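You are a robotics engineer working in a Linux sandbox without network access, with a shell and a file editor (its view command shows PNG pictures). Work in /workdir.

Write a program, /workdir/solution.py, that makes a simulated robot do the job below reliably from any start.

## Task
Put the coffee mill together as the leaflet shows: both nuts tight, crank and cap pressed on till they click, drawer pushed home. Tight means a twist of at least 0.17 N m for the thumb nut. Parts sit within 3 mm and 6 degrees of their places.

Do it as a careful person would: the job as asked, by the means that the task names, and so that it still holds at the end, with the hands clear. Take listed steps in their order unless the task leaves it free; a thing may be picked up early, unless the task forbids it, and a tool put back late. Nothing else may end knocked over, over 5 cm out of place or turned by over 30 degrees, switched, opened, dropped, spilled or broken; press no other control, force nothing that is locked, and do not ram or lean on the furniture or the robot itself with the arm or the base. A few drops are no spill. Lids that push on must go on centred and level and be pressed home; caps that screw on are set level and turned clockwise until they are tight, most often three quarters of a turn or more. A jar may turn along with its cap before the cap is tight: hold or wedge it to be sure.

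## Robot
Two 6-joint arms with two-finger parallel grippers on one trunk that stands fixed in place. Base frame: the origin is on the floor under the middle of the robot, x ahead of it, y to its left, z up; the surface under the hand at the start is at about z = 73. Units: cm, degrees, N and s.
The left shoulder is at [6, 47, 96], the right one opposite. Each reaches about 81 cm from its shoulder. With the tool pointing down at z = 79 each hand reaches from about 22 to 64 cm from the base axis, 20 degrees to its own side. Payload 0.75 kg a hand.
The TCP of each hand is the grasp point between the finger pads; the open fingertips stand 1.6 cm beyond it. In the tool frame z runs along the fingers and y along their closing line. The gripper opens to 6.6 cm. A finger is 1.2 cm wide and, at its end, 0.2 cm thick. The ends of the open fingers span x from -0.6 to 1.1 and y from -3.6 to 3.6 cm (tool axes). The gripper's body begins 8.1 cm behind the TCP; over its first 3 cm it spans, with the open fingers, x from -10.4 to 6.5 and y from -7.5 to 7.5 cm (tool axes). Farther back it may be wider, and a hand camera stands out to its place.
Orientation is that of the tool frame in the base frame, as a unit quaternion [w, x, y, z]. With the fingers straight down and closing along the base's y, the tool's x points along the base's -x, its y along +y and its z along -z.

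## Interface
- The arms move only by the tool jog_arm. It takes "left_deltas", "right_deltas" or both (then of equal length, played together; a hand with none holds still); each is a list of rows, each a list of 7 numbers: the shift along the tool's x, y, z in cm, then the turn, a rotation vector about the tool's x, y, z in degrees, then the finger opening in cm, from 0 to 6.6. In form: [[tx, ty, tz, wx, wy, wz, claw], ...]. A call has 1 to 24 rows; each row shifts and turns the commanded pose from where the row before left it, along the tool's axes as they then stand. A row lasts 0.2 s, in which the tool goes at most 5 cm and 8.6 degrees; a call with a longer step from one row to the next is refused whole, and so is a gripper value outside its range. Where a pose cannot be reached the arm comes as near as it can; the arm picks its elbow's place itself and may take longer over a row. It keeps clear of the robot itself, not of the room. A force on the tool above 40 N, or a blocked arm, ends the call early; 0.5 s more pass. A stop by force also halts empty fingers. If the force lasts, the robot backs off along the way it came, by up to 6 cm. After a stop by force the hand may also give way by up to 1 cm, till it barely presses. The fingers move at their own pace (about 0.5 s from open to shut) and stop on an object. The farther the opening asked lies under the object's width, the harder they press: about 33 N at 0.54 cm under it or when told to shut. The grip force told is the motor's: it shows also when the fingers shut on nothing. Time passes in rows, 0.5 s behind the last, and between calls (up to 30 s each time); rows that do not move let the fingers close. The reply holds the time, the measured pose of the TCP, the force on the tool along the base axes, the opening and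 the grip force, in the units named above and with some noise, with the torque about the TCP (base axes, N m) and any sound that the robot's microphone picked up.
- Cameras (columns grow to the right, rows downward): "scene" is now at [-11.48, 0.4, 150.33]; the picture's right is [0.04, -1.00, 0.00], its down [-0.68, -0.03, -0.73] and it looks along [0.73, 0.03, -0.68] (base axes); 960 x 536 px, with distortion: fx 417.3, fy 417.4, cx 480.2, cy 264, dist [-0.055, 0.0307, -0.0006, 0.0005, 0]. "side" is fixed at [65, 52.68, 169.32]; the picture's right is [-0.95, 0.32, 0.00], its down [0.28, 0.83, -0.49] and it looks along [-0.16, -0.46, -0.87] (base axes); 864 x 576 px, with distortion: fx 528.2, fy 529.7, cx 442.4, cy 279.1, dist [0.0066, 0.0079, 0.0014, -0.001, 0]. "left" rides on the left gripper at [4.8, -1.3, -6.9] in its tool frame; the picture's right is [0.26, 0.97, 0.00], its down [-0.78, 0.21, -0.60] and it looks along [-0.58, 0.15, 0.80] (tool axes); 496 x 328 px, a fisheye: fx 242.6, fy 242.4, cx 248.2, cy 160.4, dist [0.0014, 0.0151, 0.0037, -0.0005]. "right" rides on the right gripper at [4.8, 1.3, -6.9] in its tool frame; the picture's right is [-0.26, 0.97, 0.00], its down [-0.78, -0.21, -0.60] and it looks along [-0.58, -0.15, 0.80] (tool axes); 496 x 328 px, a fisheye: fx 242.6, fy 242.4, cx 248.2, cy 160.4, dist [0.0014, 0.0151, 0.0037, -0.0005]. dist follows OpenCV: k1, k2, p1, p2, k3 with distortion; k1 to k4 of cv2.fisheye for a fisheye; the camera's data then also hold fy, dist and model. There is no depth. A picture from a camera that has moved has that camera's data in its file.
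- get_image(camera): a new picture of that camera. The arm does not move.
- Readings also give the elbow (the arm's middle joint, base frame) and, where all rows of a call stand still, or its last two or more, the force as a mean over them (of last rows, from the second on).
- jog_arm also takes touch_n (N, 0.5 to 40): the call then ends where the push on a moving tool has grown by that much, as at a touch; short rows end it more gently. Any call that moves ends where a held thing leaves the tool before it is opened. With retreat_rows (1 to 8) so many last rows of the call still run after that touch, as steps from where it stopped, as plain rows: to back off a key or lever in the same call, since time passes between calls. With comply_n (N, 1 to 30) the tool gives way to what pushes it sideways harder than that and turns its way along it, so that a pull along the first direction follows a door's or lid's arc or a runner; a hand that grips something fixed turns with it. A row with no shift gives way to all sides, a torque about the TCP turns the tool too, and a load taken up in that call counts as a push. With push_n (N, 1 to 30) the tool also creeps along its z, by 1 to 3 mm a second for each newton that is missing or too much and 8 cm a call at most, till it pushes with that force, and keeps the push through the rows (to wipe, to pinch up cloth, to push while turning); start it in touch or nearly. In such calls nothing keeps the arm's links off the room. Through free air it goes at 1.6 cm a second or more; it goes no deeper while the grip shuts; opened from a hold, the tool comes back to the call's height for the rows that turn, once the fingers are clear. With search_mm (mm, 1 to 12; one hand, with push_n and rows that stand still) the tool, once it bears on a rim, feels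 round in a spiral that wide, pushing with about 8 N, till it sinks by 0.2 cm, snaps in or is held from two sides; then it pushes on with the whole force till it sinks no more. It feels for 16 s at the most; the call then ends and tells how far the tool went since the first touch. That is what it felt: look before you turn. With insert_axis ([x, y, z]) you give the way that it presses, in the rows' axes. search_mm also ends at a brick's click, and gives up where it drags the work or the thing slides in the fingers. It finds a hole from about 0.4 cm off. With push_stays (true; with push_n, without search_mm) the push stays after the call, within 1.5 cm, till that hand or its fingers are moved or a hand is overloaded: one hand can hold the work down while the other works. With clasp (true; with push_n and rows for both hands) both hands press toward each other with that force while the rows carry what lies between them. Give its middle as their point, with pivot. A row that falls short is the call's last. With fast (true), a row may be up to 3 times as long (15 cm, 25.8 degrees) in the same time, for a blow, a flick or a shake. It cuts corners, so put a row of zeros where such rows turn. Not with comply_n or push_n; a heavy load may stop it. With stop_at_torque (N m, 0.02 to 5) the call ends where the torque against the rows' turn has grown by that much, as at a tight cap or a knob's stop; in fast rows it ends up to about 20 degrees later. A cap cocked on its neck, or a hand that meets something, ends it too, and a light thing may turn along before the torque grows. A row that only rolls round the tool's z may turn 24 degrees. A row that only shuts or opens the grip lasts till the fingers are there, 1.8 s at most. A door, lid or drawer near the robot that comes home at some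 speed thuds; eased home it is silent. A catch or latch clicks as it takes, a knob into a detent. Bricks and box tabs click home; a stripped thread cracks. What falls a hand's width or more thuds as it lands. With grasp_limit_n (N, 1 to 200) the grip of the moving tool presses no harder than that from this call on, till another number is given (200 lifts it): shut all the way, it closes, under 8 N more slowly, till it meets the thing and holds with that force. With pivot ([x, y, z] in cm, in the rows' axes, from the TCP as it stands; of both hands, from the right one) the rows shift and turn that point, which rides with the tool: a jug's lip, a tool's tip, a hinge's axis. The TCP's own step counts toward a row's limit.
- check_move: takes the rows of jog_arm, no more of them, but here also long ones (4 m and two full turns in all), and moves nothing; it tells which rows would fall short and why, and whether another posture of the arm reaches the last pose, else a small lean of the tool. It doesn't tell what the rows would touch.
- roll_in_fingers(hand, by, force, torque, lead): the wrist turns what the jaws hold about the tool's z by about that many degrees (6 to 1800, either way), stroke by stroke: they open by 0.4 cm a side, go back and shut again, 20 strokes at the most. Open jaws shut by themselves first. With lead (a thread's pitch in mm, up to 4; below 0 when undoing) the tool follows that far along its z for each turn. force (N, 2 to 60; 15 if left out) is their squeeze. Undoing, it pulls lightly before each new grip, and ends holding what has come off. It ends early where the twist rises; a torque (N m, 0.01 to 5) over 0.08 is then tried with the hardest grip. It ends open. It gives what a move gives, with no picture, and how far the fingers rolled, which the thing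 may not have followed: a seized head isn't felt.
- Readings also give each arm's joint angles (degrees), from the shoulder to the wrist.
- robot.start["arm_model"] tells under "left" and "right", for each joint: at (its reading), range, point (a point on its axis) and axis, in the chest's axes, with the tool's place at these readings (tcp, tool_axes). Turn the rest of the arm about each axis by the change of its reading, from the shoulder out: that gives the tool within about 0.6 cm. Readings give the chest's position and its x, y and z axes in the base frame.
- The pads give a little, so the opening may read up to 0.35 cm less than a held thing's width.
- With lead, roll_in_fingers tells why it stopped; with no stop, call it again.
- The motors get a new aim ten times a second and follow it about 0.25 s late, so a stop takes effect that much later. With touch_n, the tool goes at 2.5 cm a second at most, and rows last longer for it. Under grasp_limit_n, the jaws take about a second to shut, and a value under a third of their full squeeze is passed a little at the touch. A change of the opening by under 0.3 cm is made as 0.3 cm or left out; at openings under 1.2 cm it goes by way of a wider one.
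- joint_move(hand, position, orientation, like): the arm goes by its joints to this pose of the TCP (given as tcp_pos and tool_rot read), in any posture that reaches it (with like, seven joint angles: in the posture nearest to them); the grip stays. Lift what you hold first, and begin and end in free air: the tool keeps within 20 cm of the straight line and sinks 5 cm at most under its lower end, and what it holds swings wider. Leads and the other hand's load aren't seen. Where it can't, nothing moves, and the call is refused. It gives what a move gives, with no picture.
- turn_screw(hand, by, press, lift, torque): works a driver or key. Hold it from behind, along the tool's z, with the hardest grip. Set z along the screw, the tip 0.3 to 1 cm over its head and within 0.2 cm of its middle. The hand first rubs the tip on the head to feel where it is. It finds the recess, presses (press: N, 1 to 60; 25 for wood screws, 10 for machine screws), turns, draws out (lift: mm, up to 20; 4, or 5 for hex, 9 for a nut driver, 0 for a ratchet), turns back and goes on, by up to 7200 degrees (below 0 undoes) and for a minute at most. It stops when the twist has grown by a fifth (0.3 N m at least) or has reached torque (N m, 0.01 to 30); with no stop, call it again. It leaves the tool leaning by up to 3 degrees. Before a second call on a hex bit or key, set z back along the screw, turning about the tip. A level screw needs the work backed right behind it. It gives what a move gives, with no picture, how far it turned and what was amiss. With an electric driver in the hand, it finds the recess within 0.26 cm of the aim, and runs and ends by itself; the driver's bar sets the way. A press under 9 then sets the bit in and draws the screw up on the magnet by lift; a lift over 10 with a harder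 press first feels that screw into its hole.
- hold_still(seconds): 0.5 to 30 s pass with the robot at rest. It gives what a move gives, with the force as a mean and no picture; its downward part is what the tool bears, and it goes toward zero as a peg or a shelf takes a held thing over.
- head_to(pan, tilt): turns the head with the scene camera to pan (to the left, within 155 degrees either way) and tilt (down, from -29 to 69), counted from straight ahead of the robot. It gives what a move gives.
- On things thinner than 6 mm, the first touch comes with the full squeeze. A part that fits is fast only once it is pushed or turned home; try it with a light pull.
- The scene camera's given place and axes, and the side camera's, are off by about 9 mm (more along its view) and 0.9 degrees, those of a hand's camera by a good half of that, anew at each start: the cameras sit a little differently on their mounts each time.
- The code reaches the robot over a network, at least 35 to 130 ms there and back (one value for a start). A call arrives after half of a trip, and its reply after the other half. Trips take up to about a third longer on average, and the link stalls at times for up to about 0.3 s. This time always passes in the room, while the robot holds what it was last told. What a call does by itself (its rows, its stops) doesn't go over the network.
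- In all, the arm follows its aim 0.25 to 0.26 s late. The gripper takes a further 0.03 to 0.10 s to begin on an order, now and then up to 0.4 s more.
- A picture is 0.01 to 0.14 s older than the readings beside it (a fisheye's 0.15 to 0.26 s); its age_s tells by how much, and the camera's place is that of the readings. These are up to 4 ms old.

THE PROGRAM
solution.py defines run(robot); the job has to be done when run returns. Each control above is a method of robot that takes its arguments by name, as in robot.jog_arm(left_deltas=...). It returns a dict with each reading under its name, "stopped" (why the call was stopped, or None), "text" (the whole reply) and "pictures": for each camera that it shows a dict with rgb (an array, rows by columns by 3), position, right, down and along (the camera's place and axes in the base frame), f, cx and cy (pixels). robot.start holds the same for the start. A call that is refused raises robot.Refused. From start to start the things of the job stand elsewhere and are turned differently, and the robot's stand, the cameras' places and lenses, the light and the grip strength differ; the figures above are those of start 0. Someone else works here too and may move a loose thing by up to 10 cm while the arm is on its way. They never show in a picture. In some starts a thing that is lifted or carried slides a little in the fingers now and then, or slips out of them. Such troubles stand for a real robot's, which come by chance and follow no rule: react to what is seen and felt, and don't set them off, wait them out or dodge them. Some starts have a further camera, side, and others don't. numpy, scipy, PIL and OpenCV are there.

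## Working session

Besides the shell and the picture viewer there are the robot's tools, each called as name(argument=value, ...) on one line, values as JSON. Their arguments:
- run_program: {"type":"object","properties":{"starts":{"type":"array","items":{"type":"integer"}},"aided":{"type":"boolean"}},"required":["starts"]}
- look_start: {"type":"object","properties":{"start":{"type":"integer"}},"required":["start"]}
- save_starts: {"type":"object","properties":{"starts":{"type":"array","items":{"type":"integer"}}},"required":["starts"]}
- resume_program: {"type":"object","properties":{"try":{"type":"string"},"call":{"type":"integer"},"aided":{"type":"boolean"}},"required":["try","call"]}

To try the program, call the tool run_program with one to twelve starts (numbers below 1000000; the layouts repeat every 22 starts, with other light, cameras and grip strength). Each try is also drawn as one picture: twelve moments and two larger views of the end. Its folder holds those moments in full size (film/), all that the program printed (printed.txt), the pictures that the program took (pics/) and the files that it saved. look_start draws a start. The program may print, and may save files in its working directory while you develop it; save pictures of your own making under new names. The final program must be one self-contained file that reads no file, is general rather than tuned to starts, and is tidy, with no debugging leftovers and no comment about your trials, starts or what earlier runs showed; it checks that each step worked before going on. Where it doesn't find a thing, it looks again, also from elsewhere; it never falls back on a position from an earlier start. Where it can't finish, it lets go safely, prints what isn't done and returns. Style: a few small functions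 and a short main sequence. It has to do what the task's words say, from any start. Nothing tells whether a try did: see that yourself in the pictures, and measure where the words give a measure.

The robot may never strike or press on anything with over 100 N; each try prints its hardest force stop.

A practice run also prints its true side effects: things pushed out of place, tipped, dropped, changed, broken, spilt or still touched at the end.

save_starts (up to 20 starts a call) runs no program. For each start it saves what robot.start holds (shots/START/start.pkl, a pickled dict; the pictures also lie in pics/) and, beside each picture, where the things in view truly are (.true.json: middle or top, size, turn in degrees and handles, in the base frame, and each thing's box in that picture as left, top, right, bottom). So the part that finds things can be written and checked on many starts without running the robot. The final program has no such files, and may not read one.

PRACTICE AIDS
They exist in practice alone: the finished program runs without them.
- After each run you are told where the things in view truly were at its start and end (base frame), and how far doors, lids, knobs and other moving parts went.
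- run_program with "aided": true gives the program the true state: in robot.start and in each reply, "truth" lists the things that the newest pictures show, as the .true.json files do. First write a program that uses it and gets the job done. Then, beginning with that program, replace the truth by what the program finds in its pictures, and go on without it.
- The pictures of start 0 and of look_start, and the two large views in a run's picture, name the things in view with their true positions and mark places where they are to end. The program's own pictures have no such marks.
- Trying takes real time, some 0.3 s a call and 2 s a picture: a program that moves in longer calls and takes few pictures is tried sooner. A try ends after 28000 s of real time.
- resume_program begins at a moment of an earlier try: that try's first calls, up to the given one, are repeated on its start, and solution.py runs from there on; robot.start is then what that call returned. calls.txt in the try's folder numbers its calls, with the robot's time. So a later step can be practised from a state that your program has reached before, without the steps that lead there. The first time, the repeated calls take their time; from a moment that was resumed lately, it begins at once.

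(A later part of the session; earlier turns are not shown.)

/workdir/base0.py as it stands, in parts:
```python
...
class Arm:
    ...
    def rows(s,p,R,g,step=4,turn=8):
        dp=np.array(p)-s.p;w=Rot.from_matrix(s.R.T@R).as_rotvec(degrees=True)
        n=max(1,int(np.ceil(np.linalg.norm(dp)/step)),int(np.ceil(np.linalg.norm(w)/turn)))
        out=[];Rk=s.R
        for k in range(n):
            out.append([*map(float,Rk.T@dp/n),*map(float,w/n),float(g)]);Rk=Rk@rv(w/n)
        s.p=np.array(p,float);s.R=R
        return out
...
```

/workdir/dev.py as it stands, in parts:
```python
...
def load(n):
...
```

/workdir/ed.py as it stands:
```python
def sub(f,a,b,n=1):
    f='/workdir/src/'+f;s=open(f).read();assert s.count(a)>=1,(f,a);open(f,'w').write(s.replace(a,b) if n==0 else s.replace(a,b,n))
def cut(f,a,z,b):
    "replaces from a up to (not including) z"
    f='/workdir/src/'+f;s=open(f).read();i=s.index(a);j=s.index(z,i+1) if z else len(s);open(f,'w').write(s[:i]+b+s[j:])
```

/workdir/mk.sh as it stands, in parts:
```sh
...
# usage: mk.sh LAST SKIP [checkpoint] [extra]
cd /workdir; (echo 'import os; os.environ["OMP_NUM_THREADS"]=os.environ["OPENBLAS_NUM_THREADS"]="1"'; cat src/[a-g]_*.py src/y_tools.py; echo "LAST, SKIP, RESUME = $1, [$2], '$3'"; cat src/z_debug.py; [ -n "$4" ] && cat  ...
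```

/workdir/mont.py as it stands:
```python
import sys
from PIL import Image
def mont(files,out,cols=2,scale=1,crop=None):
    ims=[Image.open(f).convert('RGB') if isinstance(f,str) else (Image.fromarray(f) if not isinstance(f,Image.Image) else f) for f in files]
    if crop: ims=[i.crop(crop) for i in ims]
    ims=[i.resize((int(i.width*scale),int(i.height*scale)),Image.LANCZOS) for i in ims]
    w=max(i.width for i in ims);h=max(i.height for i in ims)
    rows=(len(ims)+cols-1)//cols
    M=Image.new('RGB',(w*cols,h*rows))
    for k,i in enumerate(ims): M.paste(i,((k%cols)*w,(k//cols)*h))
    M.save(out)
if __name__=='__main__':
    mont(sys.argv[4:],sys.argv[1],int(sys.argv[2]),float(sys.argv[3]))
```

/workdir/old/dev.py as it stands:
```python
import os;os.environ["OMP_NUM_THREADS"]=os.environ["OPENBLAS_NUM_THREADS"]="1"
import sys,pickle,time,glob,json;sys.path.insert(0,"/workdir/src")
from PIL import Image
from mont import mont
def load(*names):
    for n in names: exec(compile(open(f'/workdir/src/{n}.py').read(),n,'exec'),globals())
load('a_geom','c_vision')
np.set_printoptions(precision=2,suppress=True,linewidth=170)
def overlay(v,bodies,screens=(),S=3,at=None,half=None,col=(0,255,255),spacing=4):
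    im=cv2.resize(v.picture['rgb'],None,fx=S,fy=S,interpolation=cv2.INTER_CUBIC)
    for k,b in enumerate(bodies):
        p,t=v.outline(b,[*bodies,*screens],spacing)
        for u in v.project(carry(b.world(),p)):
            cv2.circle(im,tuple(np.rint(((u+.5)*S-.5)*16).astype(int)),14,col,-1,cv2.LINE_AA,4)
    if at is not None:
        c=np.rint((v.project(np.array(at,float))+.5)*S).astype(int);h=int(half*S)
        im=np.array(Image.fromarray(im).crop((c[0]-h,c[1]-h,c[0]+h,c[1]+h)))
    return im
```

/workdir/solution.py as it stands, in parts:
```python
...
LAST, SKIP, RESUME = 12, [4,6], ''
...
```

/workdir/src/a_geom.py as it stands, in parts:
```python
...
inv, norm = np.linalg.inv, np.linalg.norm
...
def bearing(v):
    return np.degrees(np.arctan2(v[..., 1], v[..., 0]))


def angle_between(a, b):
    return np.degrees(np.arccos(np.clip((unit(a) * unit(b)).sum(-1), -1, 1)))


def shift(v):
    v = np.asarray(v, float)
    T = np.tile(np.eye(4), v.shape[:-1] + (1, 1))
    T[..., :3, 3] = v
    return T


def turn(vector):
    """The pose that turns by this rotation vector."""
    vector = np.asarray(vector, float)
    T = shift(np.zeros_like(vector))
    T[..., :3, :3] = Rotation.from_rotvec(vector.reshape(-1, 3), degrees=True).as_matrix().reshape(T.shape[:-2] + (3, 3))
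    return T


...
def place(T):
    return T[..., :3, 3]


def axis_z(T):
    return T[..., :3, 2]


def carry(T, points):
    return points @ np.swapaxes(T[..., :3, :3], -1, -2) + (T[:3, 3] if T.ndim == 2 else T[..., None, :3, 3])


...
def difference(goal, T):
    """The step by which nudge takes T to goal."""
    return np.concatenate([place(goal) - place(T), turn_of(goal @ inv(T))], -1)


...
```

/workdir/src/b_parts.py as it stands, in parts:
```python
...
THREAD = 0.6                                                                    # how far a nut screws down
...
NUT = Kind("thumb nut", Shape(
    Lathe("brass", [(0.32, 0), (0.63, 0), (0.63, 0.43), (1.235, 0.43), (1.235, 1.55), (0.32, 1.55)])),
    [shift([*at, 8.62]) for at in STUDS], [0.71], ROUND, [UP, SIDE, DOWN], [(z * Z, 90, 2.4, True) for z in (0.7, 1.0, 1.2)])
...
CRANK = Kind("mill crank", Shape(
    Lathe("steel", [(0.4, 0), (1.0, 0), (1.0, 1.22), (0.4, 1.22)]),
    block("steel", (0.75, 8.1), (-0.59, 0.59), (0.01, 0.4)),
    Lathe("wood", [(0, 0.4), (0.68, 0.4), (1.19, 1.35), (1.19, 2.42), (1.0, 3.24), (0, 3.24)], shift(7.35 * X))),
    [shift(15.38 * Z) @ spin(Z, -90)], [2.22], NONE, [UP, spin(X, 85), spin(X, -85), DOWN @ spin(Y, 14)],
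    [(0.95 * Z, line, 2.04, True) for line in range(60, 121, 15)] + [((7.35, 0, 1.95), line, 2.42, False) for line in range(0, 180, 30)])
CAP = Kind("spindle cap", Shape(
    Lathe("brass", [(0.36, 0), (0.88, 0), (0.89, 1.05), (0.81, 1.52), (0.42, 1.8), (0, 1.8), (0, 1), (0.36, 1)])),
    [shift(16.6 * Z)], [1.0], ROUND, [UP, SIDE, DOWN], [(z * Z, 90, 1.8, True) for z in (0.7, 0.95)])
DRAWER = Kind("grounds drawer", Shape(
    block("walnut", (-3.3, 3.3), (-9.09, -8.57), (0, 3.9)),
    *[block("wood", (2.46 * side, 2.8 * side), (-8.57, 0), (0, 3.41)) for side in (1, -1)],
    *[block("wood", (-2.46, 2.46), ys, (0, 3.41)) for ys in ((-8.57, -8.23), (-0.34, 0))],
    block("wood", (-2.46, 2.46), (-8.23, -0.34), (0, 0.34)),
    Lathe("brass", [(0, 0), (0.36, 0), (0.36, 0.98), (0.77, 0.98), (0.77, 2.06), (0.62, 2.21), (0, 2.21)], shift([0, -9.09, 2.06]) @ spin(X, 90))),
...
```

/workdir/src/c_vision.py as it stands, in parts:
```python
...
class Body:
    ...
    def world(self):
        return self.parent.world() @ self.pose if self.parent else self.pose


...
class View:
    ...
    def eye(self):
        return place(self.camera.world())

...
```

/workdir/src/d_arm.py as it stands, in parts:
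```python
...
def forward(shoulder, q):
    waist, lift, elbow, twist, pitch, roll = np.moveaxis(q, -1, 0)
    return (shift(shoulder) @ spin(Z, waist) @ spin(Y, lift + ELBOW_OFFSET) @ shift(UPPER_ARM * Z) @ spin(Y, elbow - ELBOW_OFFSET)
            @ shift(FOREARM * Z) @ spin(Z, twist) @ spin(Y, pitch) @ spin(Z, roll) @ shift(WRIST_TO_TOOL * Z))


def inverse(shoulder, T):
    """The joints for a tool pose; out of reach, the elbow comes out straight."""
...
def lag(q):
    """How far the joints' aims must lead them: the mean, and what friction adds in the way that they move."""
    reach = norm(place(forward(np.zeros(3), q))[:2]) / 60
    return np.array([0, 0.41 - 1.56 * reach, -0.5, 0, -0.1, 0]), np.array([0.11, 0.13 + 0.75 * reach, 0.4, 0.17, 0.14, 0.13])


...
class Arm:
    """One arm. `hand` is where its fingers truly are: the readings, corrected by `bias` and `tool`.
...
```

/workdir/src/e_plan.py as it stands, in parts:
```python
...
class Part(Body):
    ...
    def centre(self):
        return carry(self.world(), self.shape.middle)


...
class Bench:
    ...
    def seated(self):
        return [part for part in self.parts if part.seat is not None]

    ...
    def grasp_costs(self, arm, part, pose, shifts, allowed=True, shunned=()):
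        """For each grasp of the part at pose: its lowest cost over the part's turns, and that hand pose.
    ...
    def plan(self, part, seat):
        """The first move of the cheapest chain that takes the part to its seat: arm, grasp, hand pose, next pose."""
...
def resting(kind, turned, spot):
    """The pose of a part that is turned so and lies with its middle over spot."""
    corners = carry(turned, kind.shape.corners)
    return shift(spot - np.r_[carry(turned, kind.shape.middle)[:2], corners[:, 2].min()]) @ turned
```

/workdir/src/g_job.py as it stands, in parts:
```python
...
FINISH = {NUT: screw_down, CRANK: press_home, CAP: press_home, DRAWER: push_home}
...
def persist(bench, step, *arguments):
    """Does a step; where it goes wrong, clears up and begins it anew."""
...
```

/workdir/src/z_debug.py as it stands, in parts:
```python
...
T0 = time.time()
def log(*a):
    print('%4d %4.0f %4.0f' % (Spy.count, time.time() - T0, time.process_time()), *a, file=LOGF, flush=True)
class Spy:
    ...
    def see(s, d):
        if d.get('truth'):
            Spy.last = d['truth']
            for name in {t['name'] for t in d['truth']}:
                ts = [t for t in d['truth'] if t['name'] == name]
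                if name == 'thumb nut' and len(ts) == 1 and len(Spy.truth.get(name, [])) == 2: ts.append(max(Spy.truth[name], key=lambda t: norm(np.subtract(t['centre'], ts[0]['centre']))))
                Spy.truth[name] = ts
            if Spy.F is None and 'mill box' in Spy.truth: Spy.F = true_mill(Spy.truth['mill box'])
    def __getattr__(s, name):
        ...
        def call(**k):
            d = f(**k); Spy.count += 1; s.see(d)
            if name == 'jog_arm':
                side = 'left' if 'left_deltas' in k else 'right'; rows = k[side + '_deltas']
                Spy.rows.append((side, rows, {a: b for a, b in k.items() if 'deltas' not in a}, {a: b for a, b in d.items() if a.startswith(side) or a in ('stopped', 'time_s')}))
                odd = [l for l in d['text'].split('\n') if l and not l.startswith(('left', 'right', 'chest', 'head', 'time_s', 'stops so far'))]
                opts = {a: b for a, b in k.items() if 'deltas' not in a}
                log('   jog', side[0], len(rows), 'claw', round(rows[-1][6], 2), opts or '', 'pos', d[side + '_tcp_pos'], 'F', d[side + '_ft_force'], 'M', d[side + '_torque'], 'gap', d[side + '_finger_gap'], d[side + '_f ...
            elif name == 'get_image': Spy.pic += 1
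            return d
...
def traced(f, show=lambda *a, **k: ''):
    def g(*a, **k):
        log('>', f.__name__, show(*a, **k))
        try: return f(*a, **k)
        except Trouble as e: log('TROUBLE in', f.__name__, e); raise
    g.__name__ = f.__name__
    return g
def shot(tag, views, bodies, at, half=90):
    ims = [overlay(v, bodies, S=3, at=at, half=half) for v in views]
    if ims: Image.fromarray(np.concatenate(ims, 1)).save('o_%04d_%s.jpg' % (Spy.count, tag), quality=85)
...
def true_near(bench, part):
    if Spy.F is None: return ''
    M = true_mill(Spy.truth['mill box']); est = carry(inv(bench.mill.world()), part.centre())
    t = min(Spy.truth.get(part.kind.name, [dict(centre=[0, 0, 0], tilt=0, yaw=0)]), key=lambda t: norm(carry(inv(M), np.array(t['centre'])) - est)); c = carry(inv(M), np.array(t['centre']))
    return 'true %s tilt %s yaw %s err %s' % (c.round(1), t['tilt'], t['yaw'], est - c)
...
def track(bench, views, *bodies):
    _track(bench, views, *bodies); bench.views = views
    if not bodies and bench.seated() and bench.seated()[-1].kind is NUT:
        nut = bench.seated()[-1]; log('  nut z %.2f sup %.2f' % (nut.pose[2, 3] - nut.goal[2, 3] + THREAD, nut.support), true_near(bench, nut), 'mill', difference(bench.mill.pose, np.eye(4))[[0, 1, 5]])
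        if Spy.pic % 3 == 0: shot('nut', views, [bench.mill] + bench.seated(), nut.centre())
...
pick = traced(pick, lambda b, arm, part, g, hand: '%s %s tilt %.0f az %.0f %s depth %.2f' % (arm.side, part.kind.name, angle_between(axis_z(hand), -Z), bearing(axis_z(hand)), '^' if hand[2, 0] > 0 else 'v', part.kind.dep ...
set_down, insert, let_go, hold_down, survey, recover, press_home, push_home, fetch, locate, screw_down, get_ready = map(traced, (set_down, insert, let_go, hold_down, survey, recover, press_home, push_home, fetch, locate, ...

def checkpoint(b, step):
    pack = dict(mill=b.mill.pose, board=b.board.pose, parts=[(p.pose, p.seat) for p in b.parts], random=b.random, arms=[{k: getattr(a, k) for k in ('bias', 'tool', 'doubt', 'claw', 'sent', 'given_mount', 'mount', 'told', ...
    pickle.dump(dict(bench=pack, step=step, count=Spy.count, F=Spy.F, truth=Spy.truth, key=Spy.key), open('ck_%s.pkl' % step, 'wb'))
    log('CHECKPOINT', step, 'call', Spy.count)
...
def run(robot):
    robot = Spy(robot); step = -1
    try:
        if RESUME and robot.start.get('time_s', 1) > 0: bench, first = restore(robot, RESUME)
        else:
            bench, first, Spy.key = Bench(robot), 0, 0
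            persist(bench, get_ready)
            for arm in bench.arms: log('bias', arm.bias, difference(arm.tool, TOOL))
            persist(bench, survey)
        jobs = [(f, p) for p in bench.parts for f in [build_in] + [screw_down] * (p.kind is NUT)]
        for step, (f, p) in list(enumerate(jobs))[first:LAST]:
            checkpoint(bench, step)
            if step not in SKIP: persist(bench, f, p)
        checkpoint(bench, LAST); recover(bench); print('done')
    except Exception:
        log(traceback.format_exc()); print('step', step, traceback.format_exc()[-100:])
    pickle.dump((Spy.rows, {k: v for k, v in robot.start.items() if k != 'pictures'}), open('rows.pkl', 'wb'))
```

```bash
cd /workdir; cat > t_cap.py <<'E'
from dev import *
b,V=load(0);G=pickle.load(open('data/gt0.pkl','rb'));g=[g for g in G if g['name']=='spindle cap'][0]
T=inv(b.board.pose)@g['pose'];print(place(T),axis_z(T),carry(T,CAP.shape.middle),g['idx'])
cap=b.parts[8];cap.pose=g['pose']
for p in b.parts:
    if p is not cap:p.pose=shift([0,0,-99])
for lifts in ([0,1.2,4],[0]):
    r=[b.grasp_costs(a,cap,cap.pose,np.outer(lifts,Z)) for a in b.arms]
    print(['%.1f t%.0f az%.0f %s'%(c.min(),angle_between(axis_z(h[c.argmin()]),-Z),bearing(axis_z(h[c.argmin()])),'^' if h[c.argmin()][2,0]>0 else 'v') for c,h in r])
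mont([overlay(V[i],[cap],S=5,at=cap.centre(),half=45) for i in g['idx'][-4:]],'v/a.jpg',4)
E
python3 t_cap.py
```

```text
[  7.85 -36.8   -0.61] [-0.02  1.    0.06] [  7.83 -35.9   -0.55] [0, 1, 2, 3, 4, 5, 6, 7, 8, 9, 10, 11, 12, 13, 14, 15, 16, 17, 18, 19, 20, 21, 22, 23, 24, 25, 26, 27, 28, 29, 30, 31, 32, 33, 34, 35, 36, 37, 38, 39, 40, 41, 42, 43, 44, 45, 46, 47, 48, 49, 50, 51, 52, 53, 54, 55, 56, 57, 58, 59, 60, 61, 62, 63, 64]
['inf t94 az92 v', '1.0 t11 az59 ^']
['inf t94 az92 v', '1.1 t11 az59 ^']
```

View /workdir/v/a.jpg

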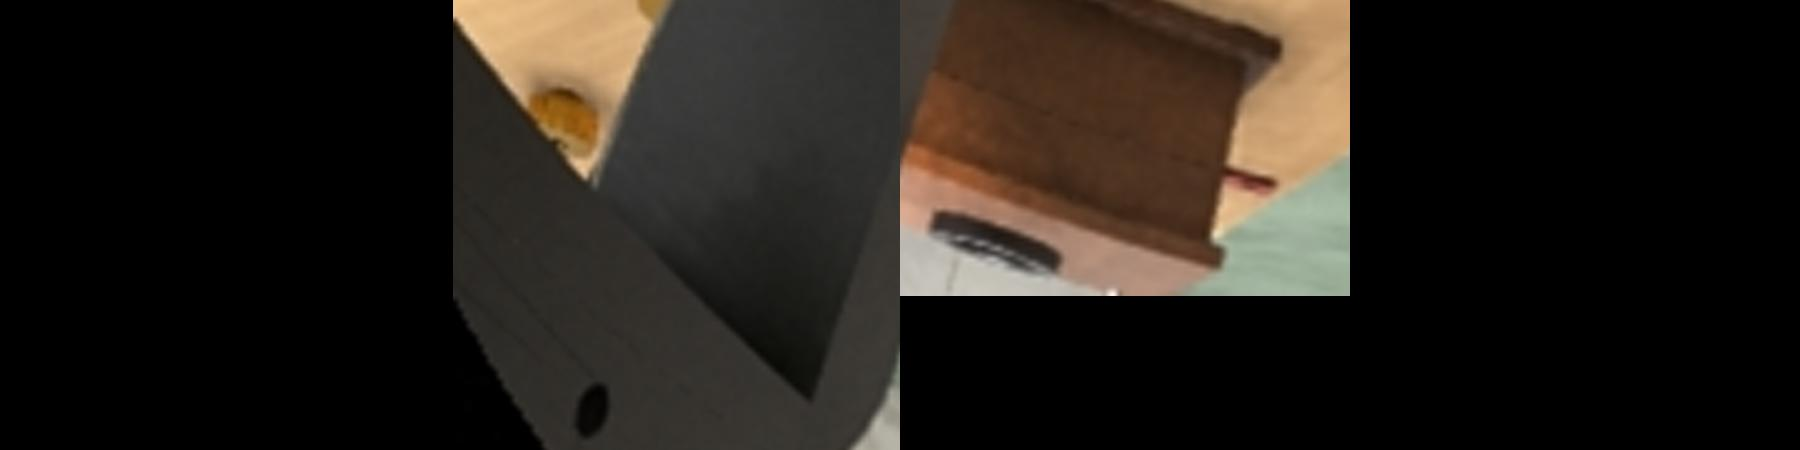

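```bash
cd /workdir; python3 - <<'E'
from ed import *
f='z_debug.py'
sub(f,'set_down, insert, let_go, hold_down, survey, recover, press_home, push_home, fetch, locate, screw_down, get_ready = map(traced, (set_down, insert, let_go, hold_down, survey, recover, press_home, push_home, fetch, locate, screw_down, get_ready));',
 '''_gap = drawer_gap
def drawer_gap(bench, p):
    try: r = _gap(bench, p)
    finally: shot('gap', bench.views, [bench.mill, p], carry(p.world(), np.array([0, -9, 2.])))
    log('  gap %.2f sup %.2f' % (r, p.support), p.points, len(bench.views), true_near(bench, p)); return r
_press = Arm.press
def press(self, *a):
    c = Spy.count; _press(self, *a); log('  pressed', self.clicked, Spy.count - c, self.side, 'tilt %.0f az %.0f' % (angle_between(axis_z(self.hand.anchor), -Z), bearing(axis_z(self.hand.anchor))), Spy.rows[-2][3][self.side + '_ft_force'])
Arm.press = press
set_down, insert, let_go, hold_down, survey, recover, fetch, locate, get_ready = map(traced, (set_down, insert, let_go, hold_down, survey, recover, fetch, locate, get_ready)); FINISH = {k: traced(f) for k, f in FINISH.items()};''')
sub(f,'''    if not bodies and bench.seated() and bench.seated()[-1].kind is NUT:''','''    if not bodies and bench.seated() and bench.seated()[-1].kind in (CRANK, CAP) and len(views) == 1:
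        p = bench.seated()[-1]; log('  top', difference(p.pose, p.goal), 'sup %.2f' % p.support, true_near(bench, p)); shot('top', views, [bench.mill] + bench.seated(), place(p.world()))
    if not bodies and bench.seated() and bench.seated()[-1].kind is NUT and len(views) == 1:''')
sub(f,'''            d = f(**k); Spy.count += 1; s.see(d)''','''            if time.time() - T0 > 5400: raise SystemError('out of time')
            d = f(**k); Spy.count += 1; s.see(d)''')
cut(f,'        jobs = [(f, p)',None,'''        jobs = [(f, p) for p in bench.parts for f in [build_in] + ([FINISH[p.kind]] if p.kind in FINISH else [])]; skip = list(SKIP)
        for step, (f, p) in list(enumerate(jobs))[first:LAST]:
            checkpoint(bench, step)
            try:
                if step not in skip: persist(bench, f, p)
            except SystemError: raise
            except Exception:
                log(traceback.format_exc()); print('FAILED step', step, traceback.format_exc()[-80:]); recover(bench)
                if f is build_in: skip += list(range(step, 13 if step < 13 else 15))
        checkpoint(bench, LAST); recover(bench); print('done')
    except Exception:
        log(traceback.format_exc()); print('step', step, traceback.format_exc()[-100:])
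    pickle.dump((Spy.rows, {k: v for k, v in robot.start.items() if k != 'pictures'}), open('rows.pkl', 'wb'))
''')
E
cat > t_mock.py <<'E'
"""kinematic dry run: no pictures, no contact"""
import dev
from dev import *
class Mock(Fake):
    Refused=KeyError
    def __init__(s,n):
        super().__init__(n);s.state=dict(s.start);s.calls=0
    def attach(s,b): s.b=b;s.sent={a.side:a.sent for a in b.arms}
    def jog_arm(s,**k):
        side='left' if 'left_deltas' in k else 'right';arm=s.b.arms[side=='right'];T=s.sent[side];s.calls+=1
        for r in k[side+'_deltas']:
            assert norm(r[:3])<=5 and norm(r[3:6])<=8.6 and 0<=r[6]<=6.6
            T=T@shift(r[:3])@turn(r[3:6])
        q=inverse(arm.shoulder,T);sag,play=lag(q);q=np.clip(arm.q,q-sag-play,q-sag+play);P=forward(arm.shoulder,q)
        s.sent[side]=P if 'push_n' in k else T
        s.state.update({side+'_tcp_pos':place(P).tolist(),side+'_tool_rot':np.roll(Rotation.from_matrix(P[:3,:3]).as_quat(),1).tolist(),side+'_finger_gap':r[6] or s.width,'stopped':None,'text':'snap' if s.pressing else '',side+'_torque':[0,0,s.calls*.004]})
        return dict(s.state)
def fake_fit(sightings,*a):
    for v,b in sightings:b.support=.8
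    return .8
def fake_best(sightings,body,poses,r):
    if body.kind is DRAWER and len(poses)>10: body.pose=poses[R.out];R.out=0
    return fake_fit(sightings)
dev.fit,dev.best_fit=fake_fit,fake_best;dev.recentre=lambda v,b,r:b.pose;dev.locate=lambda b,p:None
Bench.snap=lambda s,a:None
_pick=dev.pick
def pk(b,a,p,g,h): R.width=p.kind.widths[g];print(' pick',p.kind.name,a.side);_pick(b,a,p,g,h)
dev.pick=pk
_press=Arm.press
def pr(s,*a): R.pressing=1;_press(s,*a);R.pressing=0
Arm.press=pr
_tr=dev.track
def tr(b,v,*a):
    _tr(b,v,*a)
    for p in b.seated():
        if p.kind is NUT and not a:p.pose=shift(-THREAD*Z)@p.goal
dev.track=tr
for n in map(int,sys.argv[1:]):
    R=Mock(n);R.pressing=0;R.out=10;R.width=0;b=Bench(R);R.attach(b);b.board.pose=pickle.load(open(f'data/{n}.pkl','rb'))['bench']['board'];G=pickle.load(open(f'data/gt{n}.pkl','rb'))
    for p in b.parts:
        g=[g for g in G if g['name']==p.kind.name and g['idx'][0]==0][0];G=[h for h in G if h is not g];p.pose=g['pose']
    for p in b.parts:
        t=time.time();persist(b,build_in,p)
        if p.kind in FINISH:persist(b,FINISH[p.kind],p)
        print(n,p.kind.name,R.calls,'%.0fs'%(time.time()-t))
    recover(b)
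    for p in (b.parts[7],b.parts[9],b.parts[1]):
        p.parent=p.seat=None;p.pose=b.mill.world()@p.goal@shift([0,0,0]);p.pose=resting(p.kind,np.eye(4),carry(b.board.pose,np.array([-8,-20,0.])));arm,g,h,_=b.plan(p,b.mill.world()@p.goal);dev.pick(b,arm,p,g,h);t=time.time();recover(b);print('recovered',place(p.pose),time.time()-t)
E
python3 t_mock.py 1 2>&1 | tail -40
```

```text
 pick burr spindle left
1 burr spindle 32 0s
 pick burr ring left
1 burr ring 83 1s
 pick bean hopper right
1 bean hopper 135 1s
 pick thumb nut right
Setback: the thumb nut did not come tight.
Setback: the thumb nut did not come tight.
Setback: the thumb nut did not come tight.
Setback: the thumb nut did not come tight.
Setback: the thumb nut did not come tight.
Traceback (most recent call last):
  File "/workdir/t_mock.py", line 44, in <module>
    if p.kind in FINISH:persist(b,FINISH[p.kind],p)
                        ~~~~~~~^^^^^^^^^^^^^^^^^^^^
  File "/workdir/src/g_job.py", line 416, in persist
    return step(bench, *arguments)
  File "/workdir/src/g_job.py", line 383, in screw_down
    raise Trouble("the thumb nut did not come tight")
dev.Trouble: the thumb nut did not come tight
```

```bash
cd /workdir && ls && wc -l src/*.py && cat mk.sh && cat t_mock.py
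```

```text
__pycache__
armerr.pkl
bak
base0.py
common.py
data
dev.py
dump.py
ed.py
lag.py
lag2.py
lag3.py
lag4.py
lag5.py
lag6.py
lagD.pkl
lagR.pkl
lg.sh
m0.py
m1.py
m10.py
m2.py
m3.py
m4.py
m5.py
m6.py
m7.py
m8.py
m9.py
mk.sh
mont.py
old
pf.py
pics
plot.py
r3.py
runs
shots
show_parts.py
solution.py
src
start0
t_c1.py
t_cap.py
t_col.py
t_col2.py
t_dr.py
t_edge.py
t_f.py
t_f1.py
t_f2.py
t_f3.py
t_f4.py
t_f5.py
t_gt.py
t_h.py
t_id.py
t_mem.py
t_mill.py
t_mock.py
t_plan.py
t_shape.py
t_sw.py
t_v.py
t_x1.py
tri.py
v
vis.py
x1.py
x2.py
x3.py
x4.py
x5.py
x6.py
x7.py
   204 src/a_geom.py
    82 src/b_parts.py
   185 src/c_vision.py
   228 src/d_arm.py
   236 src/e_plan.py
    64 src/exp0.py
   121 src/f_calib.py
   255 src/f_find.py
   437 src/g_job.py
    36 src/kin0.py
    27 src/y_tools.py
   139 src/z_debug.py
  2014 total
#!/bin/bash
# usage: mk.sh LAST SKIP [checkpoint] [extra]
cd /workdir; (echo 'import os; os.environ["OMP_NUM_THREADS"]=os.environ["OPENBLAS_NUM_THREADS"]="1"'; cat src/[a-g]_*.py src/y_tools.py; echo "LAST, SKIP, RESUME = $1, [$2], '$3'"; cat src/z_debug.py; [ -n "$4" ] && cat $4) > solution.py; python3 -m py_compile solution.py && wc -l solution.py
"""kinematic dry run: no pictures, no contact"""
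import dev
from dev import *
class Mock(Fake):
    Refused=KeyError
    def __init__(s,n):
        super().__init__(n);s.state=dict(s.start);s.calls=0
    def attach(s,b): s.b=b;s.sent={a.side:a.sent for a in b.arms}
    def jog_arm(s,**k):
        side='left' if 'left_deltas' in k else 'right';arm=s.b.arms[side=='right'];T=s.sent[side];s.calls+=1
        for r in k[side+'_deltas']:
            assert norm(r[:3])<=5 and norm(r[3:6])<=8.6 and 0<=r[6]<=6.6
            T=T@shift(r[:3])@turn(r[3:6])
        q=inverse(arm.shoulder,T);sag,play=lag(q);q=np.clip(arm.q,q-sag-play,q-sag+play);P=forward(arm.shoulder,q)
        s.sent[side]=P if 'push_n' in k else T
        s.state.update({side+'_tcp_pos':place(P).tolist(),side+'_tool_rot':np.roll(Rotation.from_matrix(P[:3,:3]).as_quat(),1).tolist(),side+'_finger_gap':r[6] or s.width,'stopped':None,'text':'snap' if s.pressing else '',side+'_torque':[0,0,s.calls*.004]})
        return dict(s.state)
def fake_fit(sightings,*a):
    for v,b in sightings:b.support=.8
    return .8
def fake_best(sightings,body,poses,r):
    if body.kind is DRAWER and len(poses)>10: body.pose=poses[R.out];R.out=0
    return fake_fit(sightings)
dev.fit,dev.best_fit=fake_fit,fake_best;dev.recentre=lambda v,b,r:b.pose;dev.locate=lambda b,p:None
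Bench.snap=lambda s,a:None
_pick=dev.pick
def pk(b,a,p,g,h): R.width=p.kind.widths[g];print(' pick',p.kind.name,a.side);_pick(b,a,p,g,h)
dev.pick=pk
_press=Arm.press
def pr(s,*a): R.pressing=1;_press(s,*a);R.pressing=0
Arm.press=pr
_tr=dev.track
def tr(b,v,*a):
    _tr(b,v,*a)
    for p in b.seated():
        if p.kind is NUT and not a:p.pose=shift(-THREAD*Z)@p.goal
dev.track=tr
for n in map(int,sys.argv[1:]):
    R=Mock(n);R.pressing=0;R.out=10;R.width=0;b=Bench(R);R.attach(b);b.board.pose=pickle.load(open(f'data/{n}.pkl','rb'))['bench']['board'];G=pickle.load(open(f'data/gt{n}.pkl','rb'))
    for p in b.parts:
        g=[g for g in G if g['name']==p.kind.name and g['idx'][0]==0][0];G=[h for h in G if h is not g];p.pose=g['pose']
    for p in b.parts:
        t=time.time();persist(b,build_in,p)
        if p.kind in FINISH:persist(b,FINISH[p.kind],p)
        print(n,p.kind.name,R.calls,'%.0fs'%(time.time()-t))
    recover(b)
    for p in (b.parts[7],b.parts[9],b.parts[1]):
        p.parent=p.seat=None;p.pose=b.mill.world()@p.goal@shift([0,0,0]);p.pose=resting(p.kind,np.eye(4),carry(b.board.pose,np.array([-8,-20,0.])));arm,g,h,_=b.plan(p,b.mill.world()@p.goal);dev.pick(b,arm,p,g,h);t=time.time();recover(b);print('recovered',place(p.pose),time.time()-t)
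```

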